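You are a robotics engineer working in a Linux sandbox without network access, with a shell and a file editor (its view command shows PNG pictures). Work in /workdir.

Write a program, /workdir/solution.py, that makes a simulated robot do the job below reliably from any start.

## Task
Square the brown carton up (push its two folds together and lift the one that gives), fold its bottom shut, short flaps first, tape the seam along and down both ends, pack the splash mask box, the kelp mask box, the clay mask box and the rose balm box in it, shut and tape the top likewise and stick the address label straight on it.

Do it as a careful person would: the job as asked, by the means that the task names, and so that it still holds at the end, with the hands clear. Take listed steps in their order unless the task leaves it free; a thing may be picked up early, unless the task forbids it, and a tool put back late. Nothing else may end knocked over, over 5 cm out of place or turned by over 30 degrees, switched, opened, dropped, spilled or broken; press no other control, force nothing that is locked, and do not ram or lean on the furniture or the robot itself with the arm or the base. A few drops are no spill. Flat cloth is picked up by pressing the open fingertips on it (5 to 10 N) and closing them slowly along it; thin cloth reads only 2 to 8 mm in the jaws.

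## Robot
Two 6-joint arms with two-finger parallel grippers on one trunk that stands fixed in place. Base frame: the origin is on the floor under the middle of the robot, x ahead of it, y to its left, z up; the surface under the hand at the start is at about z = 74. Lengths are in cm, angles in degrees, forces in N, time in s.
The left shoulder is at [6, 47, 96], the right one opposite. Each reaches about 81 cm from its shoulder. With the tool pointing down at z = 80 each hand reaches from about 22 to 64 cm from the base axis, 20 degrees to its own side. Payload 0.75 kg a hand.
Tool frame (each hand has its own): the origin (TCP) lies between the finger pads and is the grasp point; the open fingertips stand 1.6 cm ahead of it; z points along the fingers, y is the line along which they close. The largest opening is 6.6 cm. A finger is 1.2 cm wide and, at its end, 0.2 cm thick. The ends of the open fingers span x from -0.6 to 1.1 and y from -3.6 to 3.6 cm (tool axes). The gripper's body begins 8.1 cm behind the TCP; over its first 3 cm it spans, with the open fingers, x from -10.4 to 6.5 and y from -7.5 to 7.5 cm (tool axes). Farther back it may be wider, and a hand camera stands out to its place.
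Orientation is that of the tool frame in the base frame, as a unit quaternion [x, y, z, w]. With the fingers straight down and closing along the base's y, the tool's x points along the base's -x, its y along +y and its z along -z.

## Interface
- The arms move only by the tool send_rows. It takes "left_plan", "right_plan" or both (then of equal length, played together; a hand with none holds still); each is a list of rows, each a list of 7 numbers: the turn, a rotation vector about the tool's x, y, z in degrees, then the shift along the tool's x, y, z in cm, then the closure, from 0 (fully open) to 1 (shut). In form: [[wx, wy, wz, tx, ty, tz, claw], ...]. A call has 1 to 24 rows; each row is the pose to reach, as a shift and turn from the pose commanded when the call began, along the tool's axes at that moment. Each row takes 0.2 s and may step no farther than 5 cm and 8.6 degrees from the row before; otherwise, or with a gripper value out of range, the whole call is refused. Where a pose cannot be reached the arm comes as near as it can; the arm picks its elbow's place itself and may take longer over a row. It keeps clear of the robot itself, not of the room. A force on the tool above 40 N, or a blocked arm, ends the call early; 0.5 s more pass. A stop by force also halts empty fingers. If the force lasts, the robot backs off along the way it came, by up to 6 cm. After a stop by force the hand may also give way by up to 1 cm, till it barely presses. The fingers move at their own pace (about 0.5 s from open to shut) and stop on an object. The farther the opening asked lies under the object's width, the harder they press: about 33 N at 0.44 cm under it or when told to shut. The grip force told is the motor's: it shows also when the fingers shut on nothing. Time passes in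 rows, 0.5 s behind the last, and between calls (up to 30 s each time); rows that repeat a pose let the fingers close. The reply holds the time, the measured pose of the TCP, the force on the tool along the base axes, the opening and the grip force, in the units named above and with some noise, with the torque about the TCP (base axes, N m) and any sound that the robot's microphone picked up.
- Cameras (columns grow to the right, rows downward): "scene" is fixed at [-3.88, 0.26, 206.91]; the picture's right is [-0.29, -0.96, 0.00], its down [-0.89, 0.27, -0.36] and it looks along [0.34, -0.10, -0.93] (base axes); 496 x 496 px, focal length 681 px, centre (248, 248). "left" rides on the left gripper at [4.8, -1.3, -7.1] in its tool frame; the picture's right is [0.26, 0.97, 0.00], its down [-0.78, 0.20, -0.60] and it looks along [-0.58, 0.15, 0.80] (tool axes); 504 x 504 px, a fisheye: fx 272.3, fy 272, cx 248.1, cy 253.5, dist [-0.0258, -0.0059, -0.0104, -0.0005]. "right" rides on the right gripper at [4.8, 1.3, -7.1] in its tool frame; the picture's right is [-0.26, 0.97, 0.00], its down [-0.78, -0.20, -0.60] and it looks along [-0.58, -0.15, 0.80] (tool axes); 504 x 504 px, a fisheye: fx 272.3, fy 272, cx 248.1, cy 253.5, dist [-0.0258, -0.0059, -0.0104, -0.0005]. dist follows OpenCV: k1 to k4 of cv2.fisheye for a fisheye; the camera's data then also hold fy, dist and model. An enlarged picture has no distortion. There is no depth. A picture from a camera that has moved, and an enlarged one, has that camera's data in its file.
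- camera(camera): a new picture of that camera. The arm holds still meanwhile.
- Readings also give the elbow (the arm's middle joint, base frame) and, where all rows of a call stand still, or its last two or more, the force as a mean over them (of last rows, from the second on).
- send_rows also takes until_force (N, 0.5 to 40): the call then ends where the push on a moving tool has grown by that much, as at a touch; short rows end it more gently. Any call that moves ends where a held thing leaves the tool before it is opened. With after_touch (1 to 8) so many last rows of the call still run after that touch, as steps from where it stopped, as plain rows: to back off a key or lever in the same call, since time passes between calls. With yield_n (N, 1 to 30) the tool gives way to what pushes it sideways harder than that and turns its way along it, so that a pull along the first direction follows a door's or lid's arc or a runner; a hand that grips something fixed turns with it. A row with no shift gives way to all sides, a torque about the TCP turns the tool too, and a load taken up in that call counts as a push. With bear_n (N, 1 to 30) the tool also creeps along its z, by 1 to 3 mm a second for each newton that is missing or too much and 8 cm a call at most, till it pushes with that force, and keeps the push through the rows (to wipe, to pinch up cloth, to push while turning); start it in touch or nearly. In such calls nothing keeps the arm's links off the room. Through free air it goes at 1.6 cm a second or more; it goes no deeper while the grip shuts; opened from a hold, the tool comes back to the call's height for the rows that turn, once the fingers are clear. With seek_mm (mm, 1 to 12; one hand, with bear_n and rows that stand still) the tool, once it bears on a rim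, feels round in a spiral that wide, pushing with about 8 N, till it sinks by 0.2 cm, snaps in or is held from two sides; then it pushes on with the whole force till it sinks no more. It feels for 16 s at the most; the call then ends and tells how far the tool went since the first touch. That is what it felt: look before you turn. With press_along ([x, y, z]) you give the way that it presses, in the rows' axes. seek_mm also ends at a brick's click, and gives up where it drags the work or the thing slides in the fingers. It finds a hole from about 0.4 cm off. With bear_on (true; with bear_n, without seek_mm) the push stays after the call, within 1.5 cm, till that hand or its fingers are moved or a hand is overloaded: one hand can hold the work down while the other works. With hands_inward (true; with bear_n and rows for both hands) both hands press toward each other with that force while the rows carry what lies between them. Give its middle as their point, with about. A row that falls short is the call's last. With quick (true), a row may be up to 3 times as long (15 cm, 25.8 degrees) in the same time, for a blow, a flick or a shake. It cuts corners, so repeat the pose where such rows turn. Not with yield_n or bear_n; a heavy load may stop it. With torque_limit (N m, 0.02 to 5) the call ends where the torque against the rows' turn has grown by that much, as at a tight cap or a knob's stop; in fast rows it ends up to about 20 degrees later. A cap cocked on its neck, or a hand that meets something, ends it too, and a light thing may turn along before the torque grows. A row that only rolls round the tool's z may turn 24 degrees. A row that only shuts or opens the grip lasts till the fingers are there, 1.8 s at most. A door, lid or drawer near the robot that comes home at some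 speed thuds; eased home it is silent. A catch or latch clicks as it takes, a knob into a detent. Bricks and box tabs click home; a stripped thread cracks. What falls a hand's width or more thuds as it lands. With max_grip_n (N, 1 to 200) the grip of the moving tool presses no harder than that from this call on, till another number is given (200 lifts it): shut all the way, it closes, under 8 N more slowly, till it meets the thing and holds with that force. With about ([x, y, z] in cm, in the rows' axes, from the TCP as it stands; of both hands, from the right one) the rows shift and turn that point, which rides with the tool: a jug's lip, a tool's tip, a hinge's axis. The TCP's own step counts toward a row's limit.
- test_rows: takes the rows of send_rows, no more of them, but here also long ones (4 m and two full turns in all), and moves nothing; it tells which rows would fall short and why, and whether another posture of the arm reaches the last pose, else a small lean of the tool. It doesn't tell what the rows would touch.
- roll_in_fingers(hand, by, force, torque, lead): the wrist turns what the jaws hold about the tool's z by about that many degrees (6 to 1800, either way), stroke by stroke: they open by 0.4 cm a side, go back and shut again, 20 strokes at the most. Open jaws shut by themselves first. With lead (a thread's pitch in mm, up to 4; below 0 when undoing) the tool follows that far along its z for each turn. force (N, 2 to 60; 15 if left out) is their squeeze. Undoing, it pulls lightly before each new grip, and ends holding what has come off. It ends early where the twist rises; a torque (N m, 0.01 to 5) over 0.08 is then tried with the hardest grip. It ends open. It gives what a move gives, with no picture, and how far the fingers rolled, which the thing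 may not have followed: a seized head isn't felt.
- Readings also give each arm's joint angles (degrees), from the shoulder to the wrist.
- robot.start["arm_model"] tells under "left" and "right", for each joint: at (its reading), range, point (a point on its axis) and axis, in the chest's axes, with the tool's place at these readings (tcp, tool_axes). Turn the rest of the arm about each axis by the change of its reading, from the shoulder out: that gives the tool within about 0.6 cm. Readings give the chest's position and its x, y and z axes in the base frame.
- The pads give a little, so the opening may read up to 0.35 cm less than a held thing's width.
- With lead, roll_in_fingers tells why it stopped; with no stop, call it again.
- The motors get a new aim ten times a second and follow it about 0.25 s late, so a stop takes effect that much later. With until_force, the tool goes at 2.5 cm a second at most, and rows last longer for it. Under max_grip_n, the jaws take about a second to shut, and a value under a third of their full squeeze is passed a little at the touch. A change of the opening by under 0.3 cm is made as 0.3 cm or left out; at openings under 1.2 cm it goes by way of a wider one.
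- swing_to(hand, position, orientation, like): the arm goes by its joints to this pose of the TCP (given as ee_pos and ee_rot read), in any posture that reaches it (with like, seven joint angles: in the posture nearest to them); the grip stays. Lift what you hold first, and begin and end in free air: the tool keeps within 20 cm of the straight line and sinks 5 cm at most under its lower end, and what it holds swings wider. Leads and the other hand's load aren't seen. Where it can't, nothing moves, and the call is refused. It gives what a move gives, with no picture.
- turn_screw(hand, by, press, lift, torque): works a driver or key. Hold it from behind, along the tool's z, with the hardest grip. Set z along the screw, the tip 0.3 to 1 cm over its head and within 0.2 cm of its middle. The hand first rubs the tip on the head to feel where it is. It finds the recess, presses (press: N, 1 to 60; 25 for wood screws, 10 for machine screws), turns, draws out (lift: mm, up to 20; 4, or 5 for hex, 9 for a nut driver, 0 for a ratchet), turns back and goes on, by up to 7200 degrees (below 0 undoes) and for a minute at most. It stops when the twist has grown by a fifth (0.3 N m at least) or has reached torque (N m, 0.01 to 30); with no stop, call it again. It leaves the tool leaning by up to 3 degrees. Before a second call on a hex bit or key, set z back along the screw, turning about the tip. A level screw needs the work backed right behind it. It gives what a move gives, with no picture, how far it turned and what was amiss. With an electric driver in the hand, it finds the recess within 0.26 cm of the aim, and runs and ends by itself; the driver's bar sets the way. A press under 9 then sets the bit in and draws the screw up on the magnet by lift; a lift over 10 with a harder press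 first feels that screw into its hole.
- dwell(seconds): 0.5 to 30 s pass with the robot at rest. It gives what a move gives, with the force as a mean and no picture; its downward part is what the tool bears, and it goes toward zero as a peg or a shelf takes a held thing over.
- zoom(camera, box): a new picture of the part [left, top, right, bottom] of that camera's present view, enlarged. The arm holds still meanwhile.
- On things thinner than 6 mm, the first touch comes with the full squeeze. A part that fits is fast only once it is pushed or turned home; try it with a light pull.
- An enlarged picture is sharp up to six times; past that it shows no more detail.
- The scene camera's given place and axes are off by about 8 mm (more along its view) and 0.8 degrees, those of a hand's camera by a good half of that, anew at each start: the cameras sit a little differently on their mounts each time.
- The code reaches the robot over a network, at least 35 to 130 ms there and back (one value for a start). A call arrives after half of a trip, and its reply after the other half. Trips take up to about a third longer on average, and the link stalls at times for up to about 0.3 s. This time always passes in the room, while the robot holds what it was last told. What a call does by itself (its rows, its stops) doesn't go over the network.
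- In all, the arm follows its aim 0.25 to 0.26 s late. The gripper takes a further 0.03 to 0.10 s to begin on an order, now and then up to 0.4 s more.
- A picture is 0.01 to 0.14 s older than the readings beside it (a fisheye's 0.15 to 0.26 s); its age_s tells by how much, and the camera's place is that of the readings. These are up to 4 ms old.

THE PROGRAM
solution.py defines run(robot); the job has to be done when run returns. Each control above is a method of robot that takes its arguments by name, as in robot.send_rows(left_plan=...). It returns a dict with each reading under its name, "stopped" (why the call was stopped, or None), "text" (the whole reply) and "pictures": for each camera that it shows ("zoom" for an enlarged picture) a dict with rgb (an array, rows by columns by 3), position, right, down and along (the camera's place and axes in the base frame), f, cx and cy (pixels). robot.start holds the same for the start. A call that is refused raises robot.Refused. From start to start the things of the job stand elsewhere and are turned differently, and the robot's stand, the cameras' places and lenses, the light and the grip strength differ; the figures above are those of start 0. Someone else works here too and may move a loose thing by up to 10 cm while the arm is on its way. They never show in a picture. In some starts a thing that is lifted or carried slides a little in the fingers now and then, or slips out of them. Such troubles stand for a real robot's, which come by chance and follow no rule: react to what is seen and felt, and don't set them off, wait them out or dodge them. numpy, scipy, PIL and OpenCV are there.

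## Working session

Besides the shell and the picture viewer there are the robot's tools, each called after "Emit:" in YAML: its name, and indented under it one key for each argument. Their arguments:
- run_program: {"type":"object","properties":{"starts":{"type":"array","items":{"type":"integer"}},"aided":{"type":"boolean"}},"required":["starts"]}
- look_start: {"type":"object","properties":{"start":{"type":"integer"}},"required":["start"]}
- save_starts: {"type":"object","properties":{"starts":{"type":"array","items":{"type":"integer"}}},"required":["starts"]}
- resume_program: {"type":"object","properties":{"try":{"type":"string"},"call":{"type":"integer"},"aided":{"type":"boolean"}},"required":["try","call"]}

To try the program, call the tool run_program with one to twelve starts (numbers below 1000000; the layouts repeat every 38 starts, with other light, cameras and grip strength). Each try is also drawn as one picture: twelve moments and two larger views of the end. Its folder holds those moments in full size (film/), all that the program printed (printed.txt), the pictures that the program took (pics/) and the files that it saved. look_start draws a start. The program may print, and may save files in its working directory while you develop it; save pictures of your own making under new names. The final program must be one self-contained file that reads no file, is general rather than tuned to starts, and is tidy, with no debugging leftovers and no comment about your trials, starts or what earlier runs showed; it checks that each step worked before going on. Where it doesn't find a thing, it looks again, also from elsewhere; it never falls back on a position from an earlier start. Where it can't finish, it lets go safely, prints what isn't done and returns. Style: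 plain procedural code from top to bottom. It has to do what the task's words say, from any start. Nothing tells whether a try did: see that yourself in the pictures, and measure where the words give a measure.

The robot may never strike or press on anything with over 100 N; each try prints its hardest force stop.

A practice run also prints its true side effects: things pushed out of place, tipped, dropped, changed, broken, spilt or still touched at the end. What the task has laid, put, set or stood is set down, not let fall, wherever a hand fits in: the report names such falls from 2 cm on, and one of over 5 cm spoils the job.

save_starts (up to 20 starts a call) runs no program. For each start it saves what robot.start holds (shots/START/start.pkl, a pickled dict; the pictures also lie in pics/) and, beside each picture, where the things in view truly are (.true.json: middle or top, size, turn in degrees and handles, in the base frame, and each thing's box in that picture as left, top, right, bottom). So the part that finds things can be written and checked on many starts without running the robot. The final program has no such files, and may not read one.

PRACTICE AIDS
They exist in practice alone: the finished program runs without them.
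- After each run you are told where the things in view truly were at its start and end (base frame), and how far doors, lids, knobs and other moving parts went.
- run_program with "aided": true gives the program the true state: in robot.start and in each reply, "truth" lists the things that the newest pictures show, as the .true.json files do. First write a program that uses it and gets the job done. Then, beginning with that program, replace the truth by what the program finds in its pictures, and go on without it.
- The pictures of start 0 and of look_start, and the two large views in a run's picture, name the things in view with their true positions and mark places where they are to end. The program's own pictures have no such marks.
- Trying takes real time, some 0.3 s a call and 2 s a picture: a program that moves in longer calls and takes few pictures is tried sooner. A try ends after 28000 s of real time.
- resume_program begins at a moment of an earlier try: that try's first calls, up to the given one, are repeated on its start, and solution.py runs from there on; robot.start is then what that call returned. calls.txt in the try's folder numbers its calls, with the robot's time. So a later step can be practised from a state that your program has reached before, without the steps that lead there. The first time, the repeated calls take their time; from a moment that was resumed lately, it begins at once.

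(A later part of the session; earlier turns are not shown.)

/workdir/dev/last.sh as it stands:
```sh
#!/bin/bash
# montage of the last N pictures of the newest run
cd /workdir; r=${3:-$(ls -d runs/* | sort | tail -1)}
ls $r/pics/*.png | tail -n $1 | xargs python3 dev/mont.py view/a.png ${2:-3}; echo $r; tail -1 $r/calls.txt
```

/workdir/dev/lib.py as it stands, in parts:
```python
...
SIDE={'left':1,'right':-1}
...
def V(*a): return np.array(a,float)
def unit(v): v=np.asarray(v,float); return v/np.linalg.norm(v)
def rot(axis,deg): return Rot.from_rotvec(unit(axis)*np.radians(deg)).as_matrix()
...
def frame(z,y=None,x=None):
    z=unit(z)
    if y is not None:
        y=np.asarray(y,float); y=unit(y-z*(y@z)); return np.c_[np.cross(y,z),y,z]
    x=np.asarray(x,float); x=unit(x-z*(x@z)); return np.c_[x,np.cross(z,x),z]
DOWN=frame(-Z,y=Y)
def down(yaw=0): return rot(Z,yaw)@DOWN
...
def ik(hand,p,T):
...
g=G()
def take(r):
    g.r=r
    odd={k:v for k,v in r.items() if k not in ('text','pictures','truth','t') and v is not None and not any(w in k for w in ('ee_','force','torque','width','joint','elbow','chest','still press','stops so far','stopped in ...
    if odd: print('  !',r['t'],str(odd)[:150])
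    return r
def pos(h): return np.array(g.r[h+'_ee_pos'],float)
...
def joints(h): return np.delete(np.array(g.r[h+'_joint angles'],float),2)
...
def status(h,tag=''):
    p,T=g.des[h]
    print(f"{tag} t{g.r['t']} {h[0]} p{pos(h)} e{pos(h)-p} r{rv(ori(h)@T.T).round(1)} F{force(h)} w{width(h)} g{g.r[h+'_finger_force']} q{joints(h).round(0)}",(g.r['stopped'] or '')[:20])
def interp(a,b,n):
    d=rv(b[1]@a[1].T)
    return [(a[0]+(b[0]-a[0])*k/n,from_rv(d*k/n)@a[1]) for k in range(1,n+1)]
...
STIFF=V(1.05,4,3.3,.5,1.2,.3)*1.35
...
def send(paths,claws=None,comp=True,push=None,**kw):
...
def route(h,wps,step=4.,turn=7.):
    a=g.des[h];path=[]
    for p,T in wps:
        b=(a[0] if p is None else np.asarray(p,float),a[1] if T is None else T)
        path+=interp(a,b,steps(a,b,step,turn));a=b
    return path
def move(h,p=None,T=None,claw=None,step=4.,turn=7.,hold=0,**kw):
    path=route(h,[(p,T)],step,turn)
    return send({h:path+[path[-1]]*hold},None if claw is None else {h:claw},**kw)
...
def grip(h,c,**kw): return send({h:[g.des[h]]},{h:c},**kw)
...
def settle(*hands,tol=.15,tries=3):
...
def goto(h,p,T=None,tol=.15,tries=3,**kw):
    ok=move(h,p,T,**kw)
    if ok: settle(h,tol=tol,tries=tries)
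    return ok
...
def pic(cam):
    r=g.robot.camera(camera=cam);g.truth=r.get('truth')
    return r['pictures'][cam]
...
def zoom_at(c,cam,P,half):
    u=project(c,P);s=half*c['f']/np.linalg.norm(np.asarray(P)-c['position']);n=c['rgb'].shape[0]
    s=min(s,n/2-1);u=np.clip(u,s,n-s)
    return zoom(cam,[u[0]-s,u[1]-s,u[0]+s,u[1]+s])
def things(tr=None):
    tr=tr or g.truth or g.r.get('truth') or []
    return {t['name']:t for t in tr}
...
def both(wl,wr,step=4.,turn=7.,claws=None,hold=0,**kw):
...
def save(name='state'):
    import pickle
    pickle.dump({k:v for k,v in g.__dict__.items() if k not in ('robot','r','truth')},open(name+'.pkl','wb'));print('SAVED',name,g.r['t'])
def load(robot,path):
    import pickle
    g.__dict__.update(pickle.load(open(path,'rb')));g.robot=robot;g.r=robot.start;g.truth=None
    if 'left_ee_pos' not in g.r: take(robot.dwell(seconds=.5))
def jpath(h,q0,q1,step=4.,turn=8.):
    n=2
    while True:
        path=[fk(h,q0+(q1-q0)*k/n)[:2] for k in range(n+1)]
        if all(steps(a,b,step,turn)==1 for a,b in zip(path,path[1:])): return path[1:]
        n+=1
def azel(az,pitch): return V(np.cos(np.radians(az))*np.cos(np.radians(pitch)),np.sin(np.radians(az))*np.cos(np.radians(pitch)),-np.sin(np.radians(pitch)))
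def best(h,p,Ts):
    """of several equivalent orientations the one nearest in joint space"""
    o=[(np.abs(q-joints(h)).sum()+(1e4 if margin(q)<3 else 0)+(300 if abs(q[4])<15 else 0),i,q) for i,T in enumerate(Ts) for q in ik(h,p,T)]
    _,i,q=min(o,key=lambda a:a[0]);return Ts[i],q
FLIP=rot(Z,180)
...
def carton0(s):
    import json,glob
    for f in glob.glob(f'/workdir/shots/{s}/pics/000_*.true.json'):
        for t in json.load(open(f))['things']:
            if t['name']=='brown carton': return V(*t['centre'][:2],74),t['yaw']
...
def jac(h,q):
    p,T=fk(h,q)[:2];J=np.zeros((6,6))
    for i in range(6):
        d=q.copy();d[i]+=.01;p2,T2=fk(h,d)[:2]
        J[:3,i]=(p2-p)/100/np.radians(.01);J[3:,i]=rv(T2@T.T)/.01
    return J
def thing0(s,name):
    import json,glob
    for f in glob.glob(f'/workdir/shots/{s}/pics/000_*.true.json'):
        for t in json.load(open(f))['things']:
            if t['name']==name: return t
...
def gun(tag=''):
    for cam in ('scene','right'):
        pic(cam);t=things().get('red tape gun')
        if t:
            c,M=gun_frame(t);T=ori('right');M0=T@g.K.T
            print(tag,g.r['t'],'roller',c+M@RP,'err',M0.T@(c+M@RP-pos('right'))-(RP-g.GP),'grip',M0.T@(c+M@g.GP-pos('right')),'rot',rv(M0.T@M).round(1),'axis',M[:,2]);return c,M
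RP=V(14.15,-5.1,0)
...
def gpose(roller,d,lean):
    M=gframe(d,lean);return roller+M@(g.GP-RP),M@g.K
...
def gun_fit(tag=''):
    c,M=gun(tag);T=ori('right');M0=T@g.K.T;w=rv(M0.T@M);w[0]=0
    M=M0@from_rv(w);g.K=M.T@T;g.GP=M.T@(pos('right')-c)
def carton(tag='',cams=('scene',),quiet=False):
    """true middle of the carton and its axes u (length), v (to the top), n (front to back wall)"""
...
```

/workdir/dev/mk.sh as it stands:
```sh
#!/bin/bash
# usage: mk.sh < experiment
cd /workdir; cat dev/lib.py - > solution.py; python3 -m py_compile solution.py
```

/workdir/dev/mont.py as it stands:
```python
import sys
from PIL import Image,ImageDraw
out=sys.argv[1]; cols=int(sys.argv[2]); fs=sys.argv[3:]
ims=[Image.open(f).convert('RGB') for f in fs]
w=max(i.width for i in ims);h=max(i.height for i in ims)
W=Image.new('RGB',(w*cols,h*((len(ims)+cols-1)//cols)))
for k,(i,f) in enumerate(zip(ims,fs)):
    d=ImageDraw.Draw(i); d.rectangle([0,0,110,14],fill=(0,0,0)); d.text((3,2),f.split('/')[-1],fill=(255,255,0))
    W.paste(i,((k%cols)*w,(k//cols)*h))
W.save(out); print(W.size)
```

Emit:
resume_program:
  try: "053_start24"
  call: 177
  aided: true

```text
start 24: the program ran to its end; ended at 419 s after 32 calls; force stops 0; side effects: none; picture: runs/054_start24/film.png
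truly, at the start (base frame, cm): brown carton middle [46.2, -3.3, 74.2], turned -90.0 degrees; splash mask box middle [47.6, 17.2, 76.3], turned 78.0 degrees; brown carton inside top [41.2, -3.3, 81.8], turned -90.0 degrees; kelp mask box middle [65.0, 14.0, 75.8], turned 129.0 degrees; clay mask box middle [46.6, 33.3, 76.3], turned -170.0 degrees; rose balm box middle [32.3, 23.3, 75.6], turned 86.0 degrees; address label middle [57.7, 27.8, 81.5], turned -90.0 degrees; brown carton front bottom flap middle [36.8, -3.3, 74.2], turned to 0.0 degrees (shut 90.0, open 0.0); brown carton back bottom flap middle [36.8, -18.2, 75.1], turned to 0.0 degrees (shut 90.0, open 0.0); brown carton left bottom flap middle [37.2, 0.3, 74.8], turned to 0.0 degrees (shut 90.0, open 0.0); brown carton back wall middle [46.2, -18.2, 75.1], turned to 178.0 degrees (shut 90.0, open 0.0); brown carton left wall middle [46.2, 0.3, 74.8], turned to 2.0 degrees (shut 90.0, open 0.0); label feeder middle [60.3, 27.7, 77.7], turned -90.0 degrees; small pink bowl middle [38.2, 51.7, 75.8], turned -90.0 degrees; brown carton front top flap middle [55.6, -3.3, 74.2], turned to 0.0 degrees (shut 90.0, open 0.0); brown carton left top flap middle [55.2, 0.3, 74.8], turned to 0.0 degrees (shut 90.0, open 0.0)
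truly, at the end (base frame, cm): brown carton middle [35.5, -19.4, 87.1], turned -24.0 degrees; splash mask box middle [40.8, 29.9, 76.3], turned 90.0 degrees; brown carton inside top [38.7, -12.4, 92.1], turned -24.0 degrees; kelp mask box middle [65.0, 14.0, 75.8], turned 129.0 degrees; clay mask box middle [47.7, 33.6, 76.3], turned -163.0 degrees; rose balm box middle [32.3, 23.3, 75.6], turned 86.0 degrees; address label middle [57.7, 27.8, 81.5], turned -90.0 degrees; brown carton front bottom flap middle [36.8, -16.6, 95.0], turned to 53.3 degrees (shut 90.0, open 0.0); brown carton back bottom flap middle [41.9, -6.8, 96.3], turned to 19.3 degrees (shut 90.0, open 0.0); brown carton left bottom flap middle [32.2, -9.6, 92.4], turned to 89.5 degrees (shut 90.0, open 0.0); brown carton right bottom flap middle [45.7, -15.4, 92.4], turned to 88.8 degrees (shut 90.0, open 0.0); brown carton back wall middle [42.4, -5.6, 87.1], turned to 92.6 degrees (shut 90.0, open 0.0); brown carton left wall middle [28.8, -7.9, 87.1], turned to 87.4 degrees (shut 90.0, open 0.0); brown carton right wall middle [49.2, -17.1, 87.1], turned to 87.4 degrees (shut 90.0, open 0.0); brown carton front top flap middle [35.6, -19.3, 77.8], turned to 1.6 degrees (shut 90.0, open 0.0); brown carton back top flap middle [42.5, -5.5, 77.8], turned to -1.4 degrees (shut 90.0, open 0.0)
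truly, parts that move: brown carton front bottom flap turns from 90 (shut) to 0 (open) degrees: 0 at the start, -1.5 to 90.3 on the way, 53.3 at the end; brown carton back bottom flap turns from 90 (shut) to 0 (open) degrees: 0 at the start, -1.1 to 39.8 on the way, 19.3 at the end; brown carton left bottom flap turns from 90 (shut) to 0 (open) degrees: 0 at the start, 0 to 142.7 on the way, 89.5 at the end; brown carton back wall turns from 90 (shut) to 0 (open) degrees: 178 at the start, 90.9 to 178 on the way, 92.6 at the end; brown carton left wall turns from 90 (shut) to 0 (open) degrees: 2 at the start, 2 to 89.1 on the way, 87.4 at the end; brown carton front top flap turns from 90 (shut) to 0 (open) degrees: 0 at the start, -1.1 to 11.1 on the way, 1.6 at the end; brown carton left top flap turns from 90 (shut) to 0 (open) degrees: 0 at the start, 0 to 0 on the way, 0 at the end; brown carton right bottom flap turns from 90 (shut) to 0 (open) degrees: 64.8 at the start, 64.8 to 142.1 on the way, 88.8 at the end
start 359.9 mid [40.3 -3.4 87.1] u [-0.06 -1.    0.  ] v [-0. -0. -1.] th 87.4 bf=-1 bk=-1 bl=86 br=85 tf=1 tr=0 
free 378.4 mid [40.7 -9.  87.1] u [ 0.86 -0.5   0.  ] v [ 0. -0. -1.] th 87.4 bf=1 bk=-1 bl=86 br=85 tf=1 tr=0 
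SAVED turned 378.4
 t386.3 l p[44.99 -2.35 99.81] e[1.99 1.66 0.66] r[ 0.4 -0.8  2.2] F[-1.6  9.8  1. ] w0.0 g23.4 q[54. 38. 50. -6. 63. 25.] 
 t386.3 r p[ 38.07 -14.36  99.41] e[ 0.49 -0.48  0.31] r[-0.4 -0.2 -0.5] F[-4.9 -7.9  2.8] w0.0 g23.2 q[  43.    6.   99.    8.   52. -110.] 
at30 386.3 mid [41.8 -8.6 87.1] u [ 0.84 -0.54 -0.  ] v [ 0.  0. -1.] th 88.5 bf=17 bk=20 bl=86 br=86 tf=-1 tk=2 
 t388.6 l p[44.84 -3.91 98.78] e[2.78 1.72 1.66] r[-0.8 -2.2  2.9] F[3.2 3.8 7.3] w0.0 g23.3 q[55. 40. 49. -8. 60. 28.] 
 t388.6 r p[ 39.13 -12.65  97.74] e[ 0.6  -0.39  0.67] r[ 0.2 -1.  -0.6] F[-0.8 -3.   7.3] w0.0 g22.4 q[  44.   10.   98.    8.   49. -109.] 
at60 388.6 mid [41.8 -8.9 87.1] u [ 0.83 -0.55  0.  ] v [-0. -0. -1.] th 89.1 bf=49 bk=34 bl=88 br=86 tf=2 tk=0 
 t391.0 l p[44.94 -3.93 96.5 ] e[2.84 1.63 1.92] r[-0.8 -2.3  2.6] F[2.9 3.6 9.7] w0.0 g23.3 q[55. 40. 53. -9. 56. 28.] 
 t391.0 r p[ 39.14 -12.6   95.15] e[ 0.65 -0.27  0.62] r[ 0.2 -0.7 -0.4] F[ 0.2 -2.7  6.5] w0.0 g23.4 q[  44.   11.  100.    9.   45. -111.] 
at90 391.0 mid [41.2 -9.9 87.1] u [ 0.83 -0.55 -0.  ] v [ 0.    0.01 -1.  ] th 88.9 bf=82 bk=40 bl=89 br=89 tf=10 tk=-4 
 t392.8 l p[45.62 -3.5  95.7 ] e[3.5  2.03 2.22] r[-0.9 -2.5  3.3] F[ 4.3  4.5 10. ] w0.0 g23.2 q[54. 40. 55. -9. 54. 28.] 
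 t392.8 r p[ 39.12 -12.51  94.44] e[ 0.65 -0.14  1.01] r[ 0.8 -1.1 -0.5] F[-2.  -5.1 13.6] w0.0 g23.0 q[  44.   12.  101.    9.   43. -111.] 
at105 392.8 mid [ 41.1 -10.1  87.1] u [ 0.83 -0.55 -0.  ] v [ 0.    0.01 -1.  ] th 88.7 bf=90 bk=31 bl=90 br=90 tf=11 tk=-5 
 t394.5 l p[46.04 -3.06 94.97] e[3.83 2.31 2.2 ] r[-0.8 -2.5  3.7] F[ 4.4  5.2 10.1] w0.0 g23.9 q[54. 40. 56. -9. 53. 28.] 
 t394.5 r p[ 39.18 -12.43  94.45] e[0.81 0.1  1.73] r[ 1.6 -1.7 -0.4] F[-3.5 -5.2 17.9] w0.0 g23.2 q[  44.   11.  102.   10.   41. -112.] 
at115 394.5 mid [ 41.2 -10.   87.1] u [ 0.84 -0.55 -0.  ] v [ 0.    0.01 -1.  ] th 88.7 bf=90 bk=28 bl=90 br=90 tf=10 tk=-4 
SAVED pressed 394.5
rest 417.4 mid [ 39.  -12.5  87.1] u [ 0.91 -0.41 -0.  ] v [-0. -0. -1.] th 87.4 bf=53 bk=19 bl=90 br=89 tf=2 tk=-1 
SAVED state 418.6
```

```bash
cd /workdir
grep " 378.4 " runs/054_start24/calls.txt; cat > /tmp/t.py <<'E'
import sys; sys.path.insert(0,'/workdir/dev')
from lib import *
K0=rot(Y,-32)@DOWN;GP=V(-5.6,-1.7,-.7)
print('pickup')
for s in range(38):
    t=thing0(s,'red tape gun')
    if not t: print(s,'none');continue
    M=rot(Z,t['yaw']);p=V(*t['centre'])+M@GP
    c,y=carton0(s)
    print(s,t['centre'],t['yaw'],'carton',c[:2],y,[q.round(0) for q in ik('right',p,M@K0@FLIP)][:1])
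for name,K in (('butt',K0),('flip',K0@FLIP)):
  g.K=K;g.GP=GP
  for psi,c in ((150,V(41,-9,0)),(135,V(41,-9,0)),(165,V(42,-14,0))):
    d=azel(psi,0);print(name,psi)
    for top in (93,):
      for s,dz,lean in ((-12.4,-5,0),(-11,1.2,0),(0,1.2,20),(11,1.2,40),(12.4,-6,42),(12.4,-6,15)):
        p,T=gpose(c+d*s+Z*(top+dz),d,lean);print('  ',s,lean,p.round(0),[q.round(0) for q in ik('right',p,T)][:1],np.linalg.norm(p-20*T[:,2]-V(6,-47,96)).round(1))
E
python /tmp/t.py
```

```text
190 378.4 s send_rows
pickup
0 none
1 none
2 none
3 none
4 none
5 none
6 none
7 none
8 none
9 none
10 none
11 none
12 none
13 none
14 none
15 none
16 [45.6, -57.2, 76.9] 17.0 carton [ 39.7 -21.3] -94.0 [array([-34.,  25., 132.,  87.,  24.,  47.])]
17 none
18 none
19 none
20 none
21 none
22 none
23 none
24 none
25 none
26 none
27 none
28 none
29 none
30 none
31 none
32 none
33 none
34 none
35 none
36 none
37 none
butt 150
   -12.4 0 [ 55. -16. 108.] [array([ 22.,  16.,  83.,  52.,  42., 114.])] 49.0
   -11 0 [ 54. -16. 114.] [array([ 23.,  13.,  75.,  43.,  48., 126.])] 51.4
   0 20 [ 38.  -7. 114.] [array([ 53.,  -3.,  97., -10.,  26., 169.])] 44.3
   11 40 [ 23.   2. 112.] [array([  86.,    5.,   96.,  -67.,   47., -142.])] 44.7
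   12.4 42 [ 21.   3. 104.] [array([  89.,   11.,  103.,  -80.,   47., -124.])] 42.1
   12.4 15 [ 29.  -1. 107.] [array([  69.,   -0.,  107.,  -48.,   22., -142.])] 40.6
butt 135
   -12.4 0 [ 53. -20. 108.] [array([ 24.,   5.,  98.,  43.,  27., 129.])] 44.0
   -11 0 [ 52. -19. 114.] [array([ 26.,   3.,  89.,  29.,  35., 145.])] 47.1
   0 20 [ 39.  -6. 114.] [array([  60.,    1.,   92.,  -41.,   36., -154.])] 46.0
   11 40 [ 27.   6. 112.] [array([  85.,   21.,   73.,  -65.,   63., -143.])] 52.1
   12.4 42 [ 25.   8. 104.] [array([  87.,   27.,   78.,  -72.,   61., -131.])] 50.4
   12.4 15 [ 31.   2. 107.] [array([  73.,   10.,   94.,  -58.,   38., -125.])] 45.4
butt 165
   -12.4 0 [ 57. -17. 108.] [array([ 16.,  27.,  66.,  55.,  63., 105.])] 53.7
   -11 0 [ 56. -17. 114.] [array([ 17.,  25.,  58.,  51.,  68., 114.])] 55.6
   0 20 [ 39. -12. 114.] [array([ 38.,  -8., 104.,  41.,  34., 108.])] 42.0
   11 40 [ 22.  -8. 112.] [array([  79.,  -19.,  122.,  -62.,   27., -155.])] 34.4
   12.4 42 [ 20.  -7. 104.] [array([  84.,  -13.,  132.,  -95.,   29., -117.])] 29.8
   12.4 15 [ 28. -10. 107.] [array([ 55., -15., 123.,  37.,  16., 121.])] 34.0
flip 150
   -12.4 0 [ 55. -16. 108.] [array([ 22.,  16.,  83.,  52.,  42., -66.])] 49.0
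   -11 0 [ 54. -16. 114.] [array([ 23.,  13.,  75.,  43.,  48., -54.])] 51.4
   0 20 [ 38.  -7. 114.] [array([ 53.,  -3.,  97., -10.,  26., -11.])] 44.3
   11 40 [ 23.   2. 112.] [array([ 86.,   5.,  96., -67.,  47.,  38.])] 44.7
   12.4 42 [ 21.   3. 104.] [array([ 89.,  11., 103., -80.,  47.,  56.])] 42.1
   12.4 15 [ 29.  -1. 107.] [array([ 69.,  -0., 107., -48.,  22.,  38.])] 40.6
flip 135
   -12.4 0 [ 53. -20. 108.] [array([ 24.,   5.,  98.,  43.,  27., -51.])] 44.0
   -11 0 [ 52. -19. 114.] [array([ 26.,   3.,  89.,  29.,  35., -35.])] 47.1
   0 20 [ 39.  -6. 114.] [array([ 60.,   1.,  92., -41.,  36.,  26.])] 46.0
   11 40 [ 27.   6. 112.] [array([ 85.,  21.,  73., -65.,  63.,  37.])] 52.1
   12.4 42 [ 25.   8. 104.] [array([ 87.,  27.,  78., -72.,  61.,  49.])] 50.4
   12.4 15 [ 31.   2. 107.] [array([ 73.,  10.,  94., -58.,  38.,  55.])] 45.4
flip 165
   -12.4 0 [ 57. -17. 108.] [array([ 16.,  27.,  66.,  55.,  63., -75.])] 53.7
   -11 0 [ 56. -17. 114.] [array([ 17.,  25.,  58.,  51.,  68., -66.])] 55.6
   0 20 [ 39. -12. 114.] [array([ 38.,  -8., 104.,  41.,  34., -72.])] 42.0
   11 40 [ 22.  -8. 112.] [array([ 79., -19., 122., -62.,  27.,  25.])] 34.4
   12.4 42 [ 20.  -7. 104.] [array([ 84., -13., 132., -95.,  29.,  63.])] 29.8
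   12.4 15 [ 28. -10. 107.] [array([ 55., -15., 123.,  37.,  16., -59.])] 34.0
```

```bash
cd /workdir; cat >> dev/lib.py <<'E'
def compliance(h):
    J=jac(h,joints(h))[:3];return 100*J@np.diag(np.radians(1/STIFF))@J.T
def correct(h,fmax,gain=.8,P=np.eye(3)):
    F=g.push[h]+gain*P@np.linalg.solve(compliance(h)+.08*np.eye(3),P@(g.des[h][0]-pos(h)))
    return F*min(1,fmax/(np.linalg.norm(F)+1e-9))
def servo(wps,fmax,step=1.,turn=5.,gain=.8,**kw):
    """wps: list of {hand:(p,T)}; the push that each arm needs is learnt from its lag"""
    for w in wps:
        if not send({h:route(h,[w[h]],step,turn) for h in w},push={h:correct(h,fmax,gain) for h in w},**kw): return False
    return True
def relax(*hands):
    send({h:[g.des[h]]*2 for h in hands},push={h:np.zeros(3) for h in hands})
E
sed -i '/if any(np.any(g.push\[h\]) for h in paths):/,+2d' dev/lib.py
dev/mk.sh <<'E'
def run(robot):
    load(robot,'/workdir/runs/054_start24/turned.pkl')
    mid,M=carton('free');d=unit(-M[:,0]*V(1,1,0));n=np.cross(d,Z)
    T={'left':frame(-Z-d*.55-n*.15,y=n),'right':frame(-Z+n*.45,y=n)}
    def tip(h,a,r,o=.4):
        i=-SIDE[h]*n;H=mid-i*7.6+Z*5.55;c,s=np.cos(np.radians(a)),np.sin(np.radians(a))
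        return H+r*(Z*c+i*s)+o*(Z*s-i*c)-T[h][:,2]*1.6-T[h][:,0]*.25,T[h]
    for h in SIDE:
        T[h]=best(h,tip(h,0,9,3)[0],[T[h],T[h]@FLIP])[0]
    def go(seq,**kw): return both(*[[tip(h,*s) for s in seq] for h in SIDE],**kw)
    go([(0,10,4),(0,5.7,2)]);settle('left','right');go([(0,5.7,.5)])
    for a0,a1 in ((0,30),(30,60),(60,90),(90,98)):
        ok=servo([{h:tip(h,a,np.interp(a,[50,90],[5.7,5])) for h in SIDE} for a in np.linspace(a0,a1,5)[1:]],13)
        for h in SIDE: status(h,str(g.push[h]))
        carton(f'at{a1}')
        if not ok or g.ang.get('bf',90)<a1-45: return
    save('pressed')
    take(robot.dwell(seconds=30))
    relax('left','right')
    go([(a,np.interp(a,[50,90],[5.7,5])) for a in np.linspace(90,20,7)],step=2)
    go([(20,10,2)])
    mid,M=carton('rest')
    move('right',V(36,-35,108),down(0),claw=0)
    Tl=frame(-Z-d*.6,y=n);Tl=best('left',mid+Z*8,[Tl,Tl@FLIP])[0]
    top=mid+Z*5.75;p=top+d*6-Tl[:,2]*1.6
    move('left',p+Z*8,Tl,claw=0);settle('left');pic('left')
    for z in (5,4,3,2,1,.3,-.3,-.5):
        F=correct('left',22);send({'left':route('left',[(p+Z*z,Tl)],1)},push={'left':F});status('left',str(g.push['left']))
    carton('held',('scene','left'))
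    save()
E
```

```text
(no output)
```

Emit:
resume_program:
  try: "054_start24"
  call: 190
  aided: true

```text
start 24: the program ran to its end; ended at 450 s after 47 calls; force stops 0; side effects: order carton back bottom is still touched; order carton front bottom is still touched; picture: runs/055_start24/film.png
truly, at the start (base frame, cm): brown carton middle [46.2, -3.3, 74.2], turned -90.0 degrees; splash mask box middle [47.6, 17.2, 76.3], turned 78.0 degrees; brown carton inside top [41.2, -3.3, 81.8], turned -90.0 degrees; kelp mask box middle [65.0, 14.0, 75.8], turned 129.0 degrees; clay mask box middle [46.6, 33.3, 76.3], turned -170.0 degrees; rose balm box middle [32.3, 23.3, 75.6], turned 86.0 degrees; address label middle [57.7, 27.8, 81.5], turned -90.0 degrees; brown carton front bottom flap middle [36.8, -3.3, 74.2], turned to 0.0 degrees (shut 90.0, open 0.0); brown carton back bottom flap middle [36.8, -18.2, 75.1], turned to 0.0 degrees (shut 90.0, open 0.0); brown carton left bottom flap middle [37.2, 0.3, 74.8], turned to 0.0 degrees (shut 90.0, open 0.0); brown carton back wall middle [46.2, -18.2, 75.1], turned to 178.0 degrees (shut 90.0, open 0.0); brown carton left wall middle [46.2, 0.3, 74.8], turned to 2.0 degrees (shut 90.0, open 0.0); label feeder middle [60.3, 27.7, 77.7], turned -90.0 degrees; small pink bowl middle [38.2, 51.7, 75.8], turned -90.0 degrees; brown carton front top flap middle [55.6, -3.3, 74.2], turned to 0.0 degrees (shut 90.0, open 0.0); brown carton left top flap middle [55.2, 0.3, 74.8], turned to 0.0 degrees (shut 90.0, open 0.0)
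truly, at the end (base frame, cm): brown carton middle [37.2, -15.1, 87.1], turned -31.0 degrees; splash mask box middle [40.8, 29.9, 76.3], turned 90.0 degrees; brown carton inside top [41.1, -8.5, 92.1], turned -31.0 degrees; kelp mask box middle [65.0, 14.0, 75.8], turned 129.0 degrees; clay mask box middle [47.7, 33.6, 76.3], turned -163.0 degrees; rose balm box middle [32.3, 23.3, 75.6], turned 86.0 degrees; address label middle [57.7, 27.8, 81.5], turned -90.0 degrees; brown carton left bottom flap middle [34.9, -4.9, 92.3], turned to 90.0 degrees (shut 90.0, open 0.0); brown carton front bottom flap middle [39.1, -11.8, 92.7], turned to 90.3 degrees (shut 90.0, open 0.0); brown carton back bottom flap middle [43.5, -5.4, 92.7], turned to 90.3 degrees (shut 90.0, open 0.0); brown carton left wall middle [31.7, -2.9, 87.1], turned to 88.3 degrees (shut 90.0, open 0.0); brown carton back wall middle [45.4, -2.1, 87.1], turned to 91.7 degrees (shut 90.0, open 0.0); brown carton right bottom flap middle [47.7, -12.3, 92.3], turned to 90.0 degrees (shut 90.0, open 0.0); brown carton left top flap middle [31.7, -2.9, 78.1], turned to -0.0 degrees (shut 90.0, open 0.0); brown carton front top flap middle [37.2, -15.0, 77.8], turned to 1.2 degrees (shut 90.0, open 0.0); brown carton right top flap middle [50.9, -14.4, 78.2], turned to -0.0 degrees (shut 90.0, open 0.0)
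truly, parts that move: brown carton front bottom flap turns from 90 (shut) to 0 (open) degrees: 0 at the start, -1.3 to 90.4 on the way, 90.3 at the end; brown carton back bottom flap turns from 90 (shut) to 0 (open) degrees: 0 at the start, -0.9 to 90.4 on the way, 90.3 at the end; brown carton left bottom flap turns from 90 (shut) to 0 (open) degrees: 0 at the start, 0 to 90.6 on the way, 90 at the end; brown carton back wall turns from 90 (shut) to 0 (open) degrees: 178 at the start, 91 to 178 on the way, 91.7 at the end; brown carton left wall turns from 90 (shut) to 0 (open) degrees: 2 at the start, 2 to 89 on the way, 88.3 at the end; brown carton front top flap turns from 90 (shut) to 0 (open) degrees: 0 at the start, 0 to 1.2 on the way, 1.2 at the end; brown carton left top flap turns from 90 (shut) to 0 (open) degrees: 0 at the start, 0 to 0 on the way, -0 at the end; brown carton right bottom flap turns from 90 (shut) to 0 (open) degrees: 85.4 at the start, 85 to 90.6 on the way, 90 at the end
] w0.0 g23.0 q[  44.   10.   96.    8.   49. -109.] 
at60 391.5 mid [41.3 -8.4 87.1] u [ 0.86 -0.52 -0.  ] v [-0.  0. -1.] th 88.7 bf=51 bk=70 bl=88 br=89 tk=4 tl=0 tr=0 
[ 0.82  0.86 -6.57] t395.2 l p[40.7  -6.93 94.77] e[-0.99 -0.68  0.19] r[ 0.1 -0.4 -1. ] F[-1.7 -0.5  8.7] w0.0 g23.4 q[59. 42. 52. -8. 57. 29.] 
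[-2.39 -0.78 -6.03] t395.2 r p[ 38.67 -11.33  94.54] e[-0.22  0.31  0.01] r[0.2 0.2 0.8] F[ 2.6  0.6 10.8] w0.0 g23.1 q[  45.   13.   99.    9.   45. -111.] 
at90 395.2 mid [41.1 -8.8 87.1] u [ 0.86 -0.52 -0.  ] v [-0.  0. -1.] th 88.7 bf=90 bk=90 bl=90 br=90 tk=0 tl=0 tr=0 
[  5.52   3.09 -11.36] t399.0 l p[41.08 -6.75 94.69] e[-0.61 -0.49  0.81] r[-0.2 -1.2 -0.5] F[-7.6 -1.5 16.5] w0.0 g23.1 q[59. 42. 53. -9. 55. 29.] 
[-1.65 -4.27 -9.3 ] t399.0 r p[ 38.82 -11.12  94.5 ] e[-0.07  0.52  0.67] r[ 0.8 -0.5  0.8] F[ 1.3  3.4 17.4] w0.0 g23.2 q[  45.   13.   99.    9.   44. -111.] 
at98 399.0 mid [41.2 -8.6 87.1] u [ 0.86 -0.52 -0.  ] v [ 0.  0. -1.] th 88.6 bf=90 bk=90 bl=91 br=90 tk=2 tl=0 tr=0 
SAVED pressed 399.0
rest 433.8 mid [41.4 -8.5 87.1] u [ 0.86 -0.52  0.  ] v [ 0.  0. -1.] th 88.3 bf=53 bk=53 bl=88 br=88 tk=2 tl=0 tr=0 
[-0.33  0.11  0.28] t444.3 l p[35.59 -4.88 98.85] e[ 0.13  0.23 -0.41] r[ 0.6 -0.2  0.2] F[-1.   1.5 -0.1] w6.59 g0.1 q[ 66.  33.  61. -20.  62.  42.] 
[-0.4  -0.44  1.45] t445.1 l p[35.62 -5.01 98.42] e[0.16 0.1  0.16] r[ 0.1 -0.3  0. ] F[-1.  -0.1  1.7] w6.59 g0.1 q[ 66.  33.  62. -20.  61.  42.] 
[-0.51 -0.71  0.95] t446.0 l p[35.68 -5.06 97.76] e[0.22 0.05 0.5 ] r[-0.2 -0.6  0.2] F[ 0.6 -0.2  2.9] w6.59 g0.0 q[ 66.  33.  63. -21.  59.  43.] 
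[-0.67 -0.91 -0.55] t446.8 l p[35.59 -5.18 96.96] e[ 0.13 -0.07  0.7 ] r[-0.5 -0.6  0.1] F[-0.4  0.   3.6] w6.59 g0.0 q[ 66.  33.  64. -22.  58.  44.] 
[-0.72 -0.91 -2.64] t447.6 l p[35.54 -5.28 96.08] e[ 0.08 -0.17  0.82] r[-0.8 -0.7 -0.2] F[ 0.4 -0.8  7.3] w6.59 g0.0 q[ 66.  33.  66. -22.  56.  44.] 
[-0.75 -0.67 -5.05] t448.5 l p[35.51 -5.32 95.31] e[ 0.05 -0.21  0.75] r[-0.8 -0.6 -0.1] F[ 1.  -1.7 10.2] w6.55 g0.0 q[ 66.  34.  66. -22.  55.  45.] 
[-0.83 -0.26 -7.24] t449.3 l p[35.54 -5.28 94.75] e[ 0.08 -0.17  0.79] r[-0.7 -0.5 -0.2] F[-0.3 -1.6 13.5] w6.52 g0.1 q[ 66.  34.  67. -22.  54.  45.] 
[-0.84 -0.06 -9.58] t450.1 l p[35.53 -5.28 94.71] e[ 0.07 -0.17  0.95] r[-1.  -0.5 -0.2] F[-0.3 -1.2 16.9] w6.52 g0.1 q[ 66.  34.  68. -22.  54.  45.] 
held 450.1 mid [41.3 -8.6 87.1] u [ 0.86 -0.51 -0.  ] v [-0.  0. -1.] th 88.3 bf=90 bk=90 bl=90 br=90 tk=1 tl=0 
SAVED state 450.1
```

```bash
cd /workdir
tail -1 runs/055_start24/calls.txt; dev/mk.sh <<'E'
def run(robot):
    load(robot,'/workdir/runs/055_start24/state.pkl')
    h='right';g.K=rot(Y,-32)@DOWN@FLIP;g.GP=V(-5.6,-1.7,-.7)
    M=rot(Z,10);p=V(48.6,-44.4,76.9)+M@g.GP;T=M@g.K
    print([q.round(0) for q in ik(h,p,T)],[q.round(0) for q in ik(h,p+Z*20,T)],joints(h))
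    q=ik(h,p+Z*14,T)[0];send({h:jpath(h,joints(h),q)});status(h)
    goto(h,p-T[:,2]*5);goto(h,p,step=1.5);status(h);pic('right');grip(h,1);status(h)
    move(h,p+Z*16,step=2,push={h:Z*4});gun('lifted')
    mid,C=carton('c',('scene','left'));d=unit(-C[:,0]*V(1,1,0));top=mid+Z*5.75
    pp=gpose(top-d*17+Z*2,d,0);q=ik(h,*pp)[0];print(q)
    move(h,p+Z*26,step=3)
    send({h:jpath(h,joints(h),q,3,5)});status(h);gun_fit('hung')
    goto(h,*gpose(top-d*15.5-Z*5,d,0),step=2);gun_fit('pre');goto(h,*gpose(top-d*14.5-Z*5,d,0),step=2);status(h)
    c,M=gun('pre2');print('roller in carton frame',(c+M@RP-top)@d,(c+M@RP-top)@np.cross(d,Z),(c+M@RP-top)[2])
    pic('left');c=pic('scene');zoom_at(c,'scene',top-d*8,18)
    g.top=top;g.d=d;save()
E
```

```text
237 450.4 s camera
```

Emit:
resume_program:
  try: "055_start24"
  call: 237
  aided: true

```text
start 24: the program ran to its end; ended at 488 s after 32 calls; force stops 0; side effects: order carton back bottom is still touched; order carton front bottom is still touched; order gun is still touched; picture: runs/056_start24/film.png
truly, at the start (base frame, cm): brown carton middle [46.2, -3.3, 74.2], turned -90.0 degrees; splash mask box middle [47.6, 17.2, 76.3], turned 78.0 degrees; brown carton inside top [41.2, -3.3, 81.8], turned -90.0 degrees; kelp mask box middle [65.0, 14.0, 75.8], turned 129.0 degrees; clay mask box middle [46.6, 33.3, 76.3], turned -170.0 degrees; rose balm box middle [32.3, 23.3, 75.6], turned 86.0 degrees; address label middle [57.7, 27.8, 81.5], turned -90.0 degrees; brown carton front bottom flap middle [36.8, -3.3, 74.2], turned to 0.0 degrees (shut 90.0, open 0.0); brown carton back bottom flap middle [36.8, -18.2, 75.1], turned to 0.0 degrees (shut 90.0, open 0.0); brown carton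 left bottom flap middle [37.2, 0.3, 74.8], turned to 0.0 degrees (shut 90.0, open 0.0); brown carton back wall middle [46.2, -18.2, 75.1], turned to 178.0 degrees (shut 90.0, open 0.0); brown carton left wall middle [46.2, 0.3, 74.8], turned to 2.0 degrees (shut 90.0, open 0.0); label feeder middle [60.3, 27.7, 77.7], turned -90.0 degrees; small pink bowl middle [38.2, 51.7, 75.8], turned -90.0 degrees; brown carton front top flap middle [55.6, -3.3, 74.2], turned to 0.0 degrees (shut 90.0, open 0.0); brown carton left top flap middle [55.2, 0.3, 74.8], turned to 0.0 degrees (shut 90.0, open 0.0)
truly, at the end (base frame, cm): brown carton middle [37.2, -15.1, 87.1], turned -31.0 degrees; splash mask box middle [40.8, 29.9, 76.3], turned 90.0 degrees; brown carton inside top [41.1, -8.5, 92.1], turned -31.0 degrees; kelp mask box middle [65.0, 14.0, 75.8], turned 129.0 degrees; clay mask box middle [47.7, 33.6, 76.3], turned -163.0 degrees; rose balm box middle [32.3, 23.3, 75.6], turned 86.0 degrees; address label middle [57.7, 27.8, 81.5], turned -90.0 degrees; brown carton left bottom flap middle [34.9, -4.9, 92.3], turned to 90.0 degrees (shut 90.0, open 0.0); brown carton front bottom flap middle [39.1, -11.8, 92.7], turned to 90.3 degrees (shut 90.0, open 0.0); red tape gun middle [58.3, -18.8, 102.4], turned -57.0 degrees; brown carton back bottom flap middle [43.5, -5.4, 92.7], turned to 90.3 degrees (shut 90.0, open 0.0); brown carton left wall middle [31.7, -2.9, 87.1], turned to 88.2 degrees (shut 90.0, open 0.0); brown carton back wall middle [45.4, -2.1, 87.1], turned to 91.8 degrees (shut 90.0, open 0.0); brown carton right bottom flap middle [47.7, -12.3, 92.3], turned to 90.0 degrees (shut 90.0, open 0.0); brown carton left top flap middle [31.7, -2.9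, 78.1], turned to -0.0 degrees (shut 90.0, open 0.0); brown carton right wall middle [50.9, -14.4, 87.1], turned to 88.2 degrees (shut 90.0, open 0.0)
truly, parts that move: brown carton front bottom flap turns from 90 (shut) to 0 (open) degrees: 0 at the start, 0 to 90.4 on the way, 90.3 at the end; brown carton back bottom flap turns from 90 (shut) to 0 (open) degrees: 0 at the start, -0.9 to 90.4 on the way, 90.3 at the end; brown carton left bottom flap turns from 90 (shut) to 0 (open) degrees: 0 at the start, 0 to 90.6 on the way, 90 at the end; brown carton back wall turns from 90 (shut) to 0 (open) degrees: 178 at the start, 91 to 178 on the way, 91.8 at the end; brown carton left wall turns from 90 (shut) to 0 (open) degrees: 2 at the start, 2 to 89 on the way, 88.2 at the end; brown carton front top flap turns from 90 (shut) to 0 (open) degrees: 0 at the start, -0.6 to 3.2 on the way, 1.1 at the end; brown carton left top flap turns from 90 (shut) to 0 (open) degrees: 0 at the start, 0 to 0 on the way, -0 at the end; brown carton right bottom flap turns from 90 (shut) to 0 (open) degrees: 85 at the start, 85 to 90.6 on the way, 90 at the end
[array([ -4.,  23., 138., 147.,  14.,  20.]), array([  -4.,   23.,  138.,  -33.,  -14., -160.])] [array([ -4., -11., 127.,  14.,  33., 157.]), array([  -4.,  -11.,  127., -166.,  -33.,  -23.])] [21.1 -7.1 93.6  0.9 93.1 21.4]
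 t455.7 r p[ 43.19 -46.69  89.72] e[-0.19  0.36 -0.48] r[1.1 0.7 0. ] F[-0.9 -0.1  1. ] w6.59 g0.0 q[ -4.  -3. 134.  25.  20. 145.] 
 t464.0 r p[ 42.87 -46.99  75.8 ] e[-0.51  0.06 -0.4 ] r[-0.2  1.   0.1] F[0.  1.1 0.9] w6.59 g0.0 q[ -4.  23. 138. 148.  14.  19.] 
 t465.3 r p[ 42.79 -46.86  75.76] e[-0.59  0.19 -0.44] r[-0.2  1.   0.2] F[1.  0.  1.8] w2.2 g29.5 q[ -4.  23. 138. 148.  14.  19.] 
lifted 467.7 roller [ 62.25 -47.21  86.18] err [-0.81 -0.6  -6.05] grip [ 0.09 -0.03  0.25] rot [ 3.4 17.9 -2.1] axis [ 0.33 -0.01  0.95]
c 467.7 mid [41.3 -8.6 87.1] u [ 0.86 -0.51 -0.  ] v [-0. -0. -1.] th 88.2 bf=90 bk=90 bl=90 br=90 tf=1 tl=0 
[ 17.43  22.36  60.47  43.11  55.91 -53.09]
 t479.9 r p[ 59.18 -18.33 113.55] e[-0.02  0.11 -1.08] r[-0.5  1.4 -0. ] F[-4.  -0.8 -5.9] w2.2 g30.1 q[ 18.  23.  61.  43.  56. -53.] 
hung 479.9 roller [ 57.59 -12.23  94.88] err [-1.1  -0.76 -5.5 ] grip [-0.15  0.35  0.52] rot [ 3.  17.1 -3.6] axis [-0.55 -0.79 -0.27]
pre 484.2 roller [ 54.35 -16.94  87.63] err [ 0.32 -0.11  0.3 ] grip [ 0.33 -0.12  0.07] rot [-0.1 -0.6  0. ] axis [-0.51 -0.86  0.02]
 t487.8 r p[ 57.11 -16.65 107.91] e[-0.05 -0.11  0.28] r[-0.  -0.   0.3] F[-2.4 -0.4 -5.4] w2.2 g30.1 q[ 24.  25.  62.  24.  59. -44.] 
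pre2 487.8 roller [ 53.89 -16.56  88.19] err [-0.04  0.35  0.25] grip [-0.06  0.08  0.02] rot [-2.5 -0.3  0.6] axis [-0.47 -0.88  0.01]
roller in carton frame -14.881362052608132 -0.39554966906088435 -4.681840948679252
SAVED state 487.8
```

```bash
cd /workdir; dev/last.sh 3 3
```

```text
(1512, 504)
runs/056_start24
269 488.3 s zoom
```

View /workdir/view/a.png

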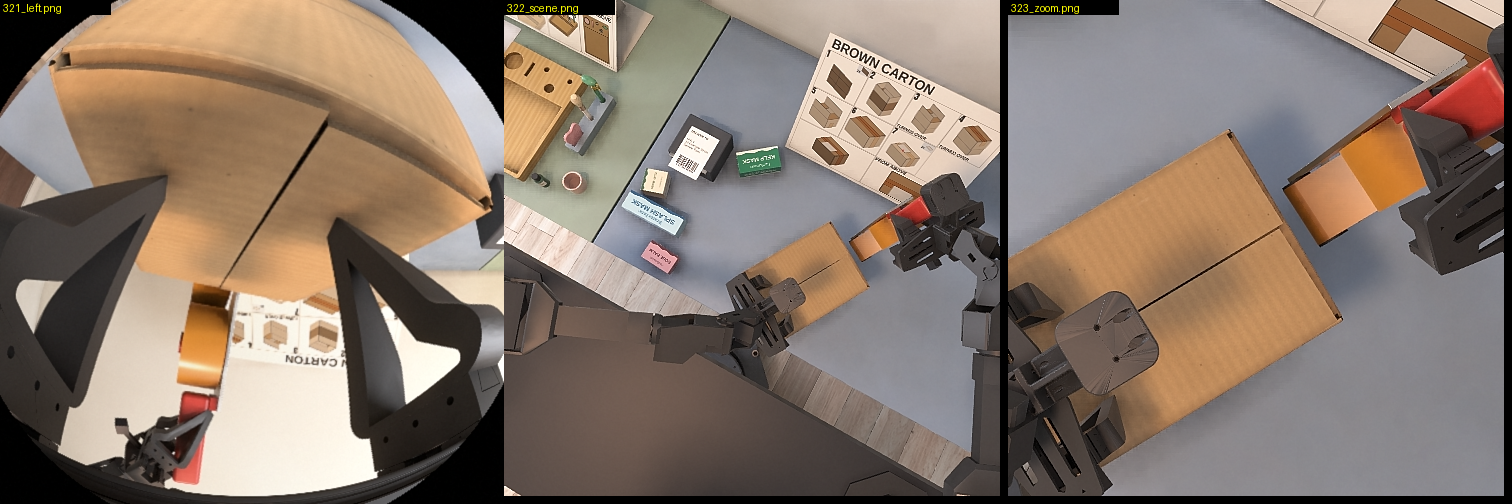

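```bash
cd /workdir; dev/mk.sh <<'E'
def rep(tag):
    status('right',tag+str(g.push['right']));c,M=gun('   ');r=c+M@RP-g.top
    print('    roller',V(r@g.d,r@np.cross(g.d,Z),r[2]));carton('   ',('scene','left'))
def run(robot):
    load(robot,'/workdir/runs/056_start24/state.pkl')
    h='right';top,d=g.top,g.d;n=np.cross(d,Z)
    P=lambda s,z,lean=0:gpose(top+d*s+Z*z+n*.3,d,lean)
    move(h,*P(-12,-5.3),step=.4,hold=1);move(h,push={h:d*4},hold=2);rep('wall')
    move(h,*P(-12,-1.5),step=.6);rep('up');pic('left');c=pic('scene');zoom_at(c,'scene',top-d*8,10)
    for a in (20,40,60,80,90):
        N=-d*np.cos(np.radians(a))+Z*np.sin(np.radians(a))
        move(h,*gpose(top-d*11.2-Z*.2+N*.9+n*.3,d,a/9),push={h:-N*5},step=.6)
    rep('corner')
    move(h,*P(-3,.8,15),step=1);rep('top');pic('left');c=pic('scene');zoom_at(c,'scene',top-d*8,10)
    print([ (k,v) for k,v in things().items() if 'tape' in k])
    save()
E
```

```text
(no output)
```

Emit:
resume_program:
  try: "056_start24"
  call: 269
  aided: true

```text
start 24: the program ran to its end; ended at 504 s after 27 calls; force stops 0; side effects: order carton back bottom is still touched; order carton front bottom is still touched; order gun is still touched; picture: runs/057_start24/film.png
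truly, at the start (base frame, cm): brown carton middle [46.2, -3.3, 74.2], turned -90.0 degrees; splash mask box middle [47.6, 17.2, 76.3], turned 78.0 degrees; brown carton inside top [41.2, -3.3, 81.8], turned -90.0 degrees; kelp mask box middle [65.0, 14.0, 75.8], turned 129.0 degrees; clay mask box middle [46.6, 33.3, 76.3], turned -170.0 degrees; rose balm box middle [32.3, 23.3, 75.6], turned 86.0 degrees; address label middle [57.7, 27.8, 81.5], turned -90.0 degrees; brown carton front bottom flap middle [36.8, -3.3, 74.2], turned to 0.0 degrees (shut 90.0, open 0.0); brown carton back bottom flap middle [36.8, -18.2, 75.1], turned to 0.0 degrees (shut 90.0, open 0.0); brown carton left bottom flap middle [37.2, 0.3, 74.8], turned to 0.0 degrees (shut 90.0, open 0.0); brown carton back wall middle [46.2, -18.2, 75.1], turned to 178.0 degrees (shut 90.0, open 0.0); brown carton left wall middle [46.2, 0.3, 74.8], turned to 2.0 degrees (shut 90.0, open 0.0); label feeder middle [60.3, 27.7, 77.7], turned -90.0 degrees; small pink bowl middle [38.2, 51.7, 75.8], turned -90.0 degrees; brown carton front top flap middle [55.6, -3.3, 74.2], turned to 0.0 degrees (shut 90.0, open 0.0); brown carton left top flap middle [55.2, 0.3, 74.8], turned to 0.0 degrees (shut 90.0, open 0.0)
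truly, at the end (base frame, cm): brown carton middle [37.1, -15.1, 87.1], turned -31.0 degrees; splash mask box middle [40.8, 29.9, 76.3], turned 90.0 degrees; brown carton inside top [41.1, -8.5, 92.1], turned -31.0 degrees; kelp mask box middle [65.0, 14.0, 75.8], turned 129.0 degrees; clay mask box middle [47.7, 33.6, 76.3], turned -163.0 degrees; rose balm box middle [32.3, 23.3, 75.6], turned 86.0 degrees; address label middle [57.7, 27.8, 81.5], turned -90.0 degrees; brown carton left bottom flap middle [34.9, -4.9, 92.3], turned to 90.0 degrees (shut 90.0, open 0.0); brown carton front bottom flap middle [39.1, -11.8, 92.7], turned to 90.3 degrees (shut 90.0, open 0.0); red tape gun middle [45.5, -11.6, 109.0], turned -45.0 degrees; brown carton back bottom flap middle [43.4, -5.4, 92.7], turned to 90.3 degrees (shut 90.0, open 0.0); brown carton left wall middle [31.7, -2.8, 87.1], turned to 88.2 degrees (shut 90.0, open 0.0); brown carton back wall middle [45.4, -2.1, 87.1], turned to 91.8 degrees (shut 90.0, open 0.0); brown carton right bottom flap middle [47.6, -12.3, 92.3], turned to 90.0 degrees (shut 90.0, open 0.0); brown carton left top flap middle [31.7, -2.8, 78.1], turned to -0.0 degrees (shut 90.0, open 0.0); brown carton right wall middle [50.9, -14.3, 87.1], turned to 88.2 degrees (shut 90.0, open 0.0)
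truly, parts that move: brown carton front bottom flap turns from 90 (shut) to 0 (open) degrees: 0 at the start, 0 to 90.3 on the way, 90.3 at the end; brown carton back bottom flap turns from 90 (shut) to 0 (open) degrees: 0 at the start, 0 to 90.3 on the way, 90.3 at the end; brown carton left bottom flap turns from 90 (shut) to 0 (open) degrees: 0 at the start, 0 to 90 on the way, 90 at the end; brown carton back wall turns from 90 (shut) to 0 (open) degrees: 178 at the start, 91.7 to 178 on the way, 91.8 at the end; brown carton left wall turns from 90 (shut) to 0 (open) degrees: 2 at the start, 2 to 88.3 on the way, 88.2 at the end; brown carton front top flap turns from 90 (shut) to 0 (open) degrees: 0 at the start, 0 to 1.2 on the way, 1.1 at the end; brown carton left top flap turns from 90 (shut) to 0 (open) degrees: 0 at the start, 0 to 0 on the way, -0 at the end; brown carton right bottom flap turns from 90 (shut) to 0 (open) degrees: 90 at the start, 90 to 90 on the way, 90 at the end
wall[-3.44  2.04  0.  ] t491.8 r p[ 55.13 -15.1  106.77] e[-0.04 -0.09 -0.56] r[-0.9  0.1  0.5] F[ 5.6 -0.3 -3.7] w2.2 g29.8 q[ 27.  22.  67.  22.  56. -42.] 
    491.8 roller [ 52.07 -15.23  87.03] err [-0.    0.48  0.07] grip [-0.05  0.13 -0.05] rot [ 0.9 -0.5  1.1] axis [-0.52 -0.86  0.02]
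    roller [-12.63  -0.18  -5.85]
    491.8 mid [41.3 -8.6 87.1] u [ 0.86 -0.51 -0.  ] v [-0. -0. -1.] th 88.2 bf=90 bk=90 bl=90 br=90 tf=1 tl=0 
up[-3.44  2.04  0.  ] t494.3 r p[ 54.93 -15.   110.69] e[-0.24  0.01 -0.44] r[-1.1  0.1  0.8] F[-0.9 -4.3 -7. ] w2.2 g30.5 q[ 27.  23.  59.  21.  63. -39.] 
    494.3 roller [ 51.93 -15.3   90.89] err [0.06 0.56 0.12] grip [-0.01  0.04  0.  ] rot [-0.3 -0.3  1.5] axis [-0.49 -0.87  0.02]
    roller [-12.55  -0.32  -1.99]
    494.3 mid [41.3 -8.6 87.1] u [ 0.86 -0.51 -0.  ] v [-0. -0. -1.] th 88.2 bf=90 bk=90 bl=90 br=90 tf=1 tl=0 
corner[-0.  0. -5.] t500.6 r p[ 51.88 -13.45 111.76] e[ 0.39 -0.63 -1.82] r[-2.3  1.4  0.1] F[ 5.5  1.  -3. ] w2.2 g30.0 q[ 34.  17.  66.   8.  58. -33.] 
    500.6 roller [ 51.5  -15.97  91.63] err [0.33 0.63 0.1 ] grip [ 0.26  0.04 -0.04] rot [ 1.4 -0.6  1.8] axis [-0.53 -0.85  0.05]
    roller [-12.52  -1.11  -1.25]
    500.6 mid [41.3 -8.6 87.1] u [ 0.86 -0.51 -0.  ] v [-0. -0. -1.] th 88.2 bf=90 bk=90 bl=90 br=90 tf=1 tl=0 
top[-0.  0. -5.] t503.6 r p[ 42.53  -7.89 113.74] e[-0.41 -0.15  0.16] r[-1.  -1.   0.9] F[2.6 2.8 4.2] w2.34 g30.6 q[ 50.   7.  77.  -9.  52. -16.] 
    503.6 roller [ 45.42 -14.16  94.18] err [0.63 3.07 2.59] grip [0.69 0.08 0.1 ] rot [-7.2 -6.6  7.7] axis [-0.42 -0.89  0.16]
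    roller [-6.38 -2.66  1.3 ]
    503.6 mid [41.3 -8.6 87.1] u [ 0.86 -0.52 -0.  ] v [-0. -0. -1.] th 88.2 bf=90 bk=90 bl=90 br=90 tf=1 tl=0 
[('red tape gun', {'name': 'red tape gun', 'centre': [45.5, -11.6, 109.0], 'size': [30.7, 12.5, 5.8], 'yaw': -45.0, 'tilt': 81, 'foot_top_z': [92.2, 125.8], 'handles': [[41.2, -8.2, 116.8]]})]
SAVED state 503.6
```

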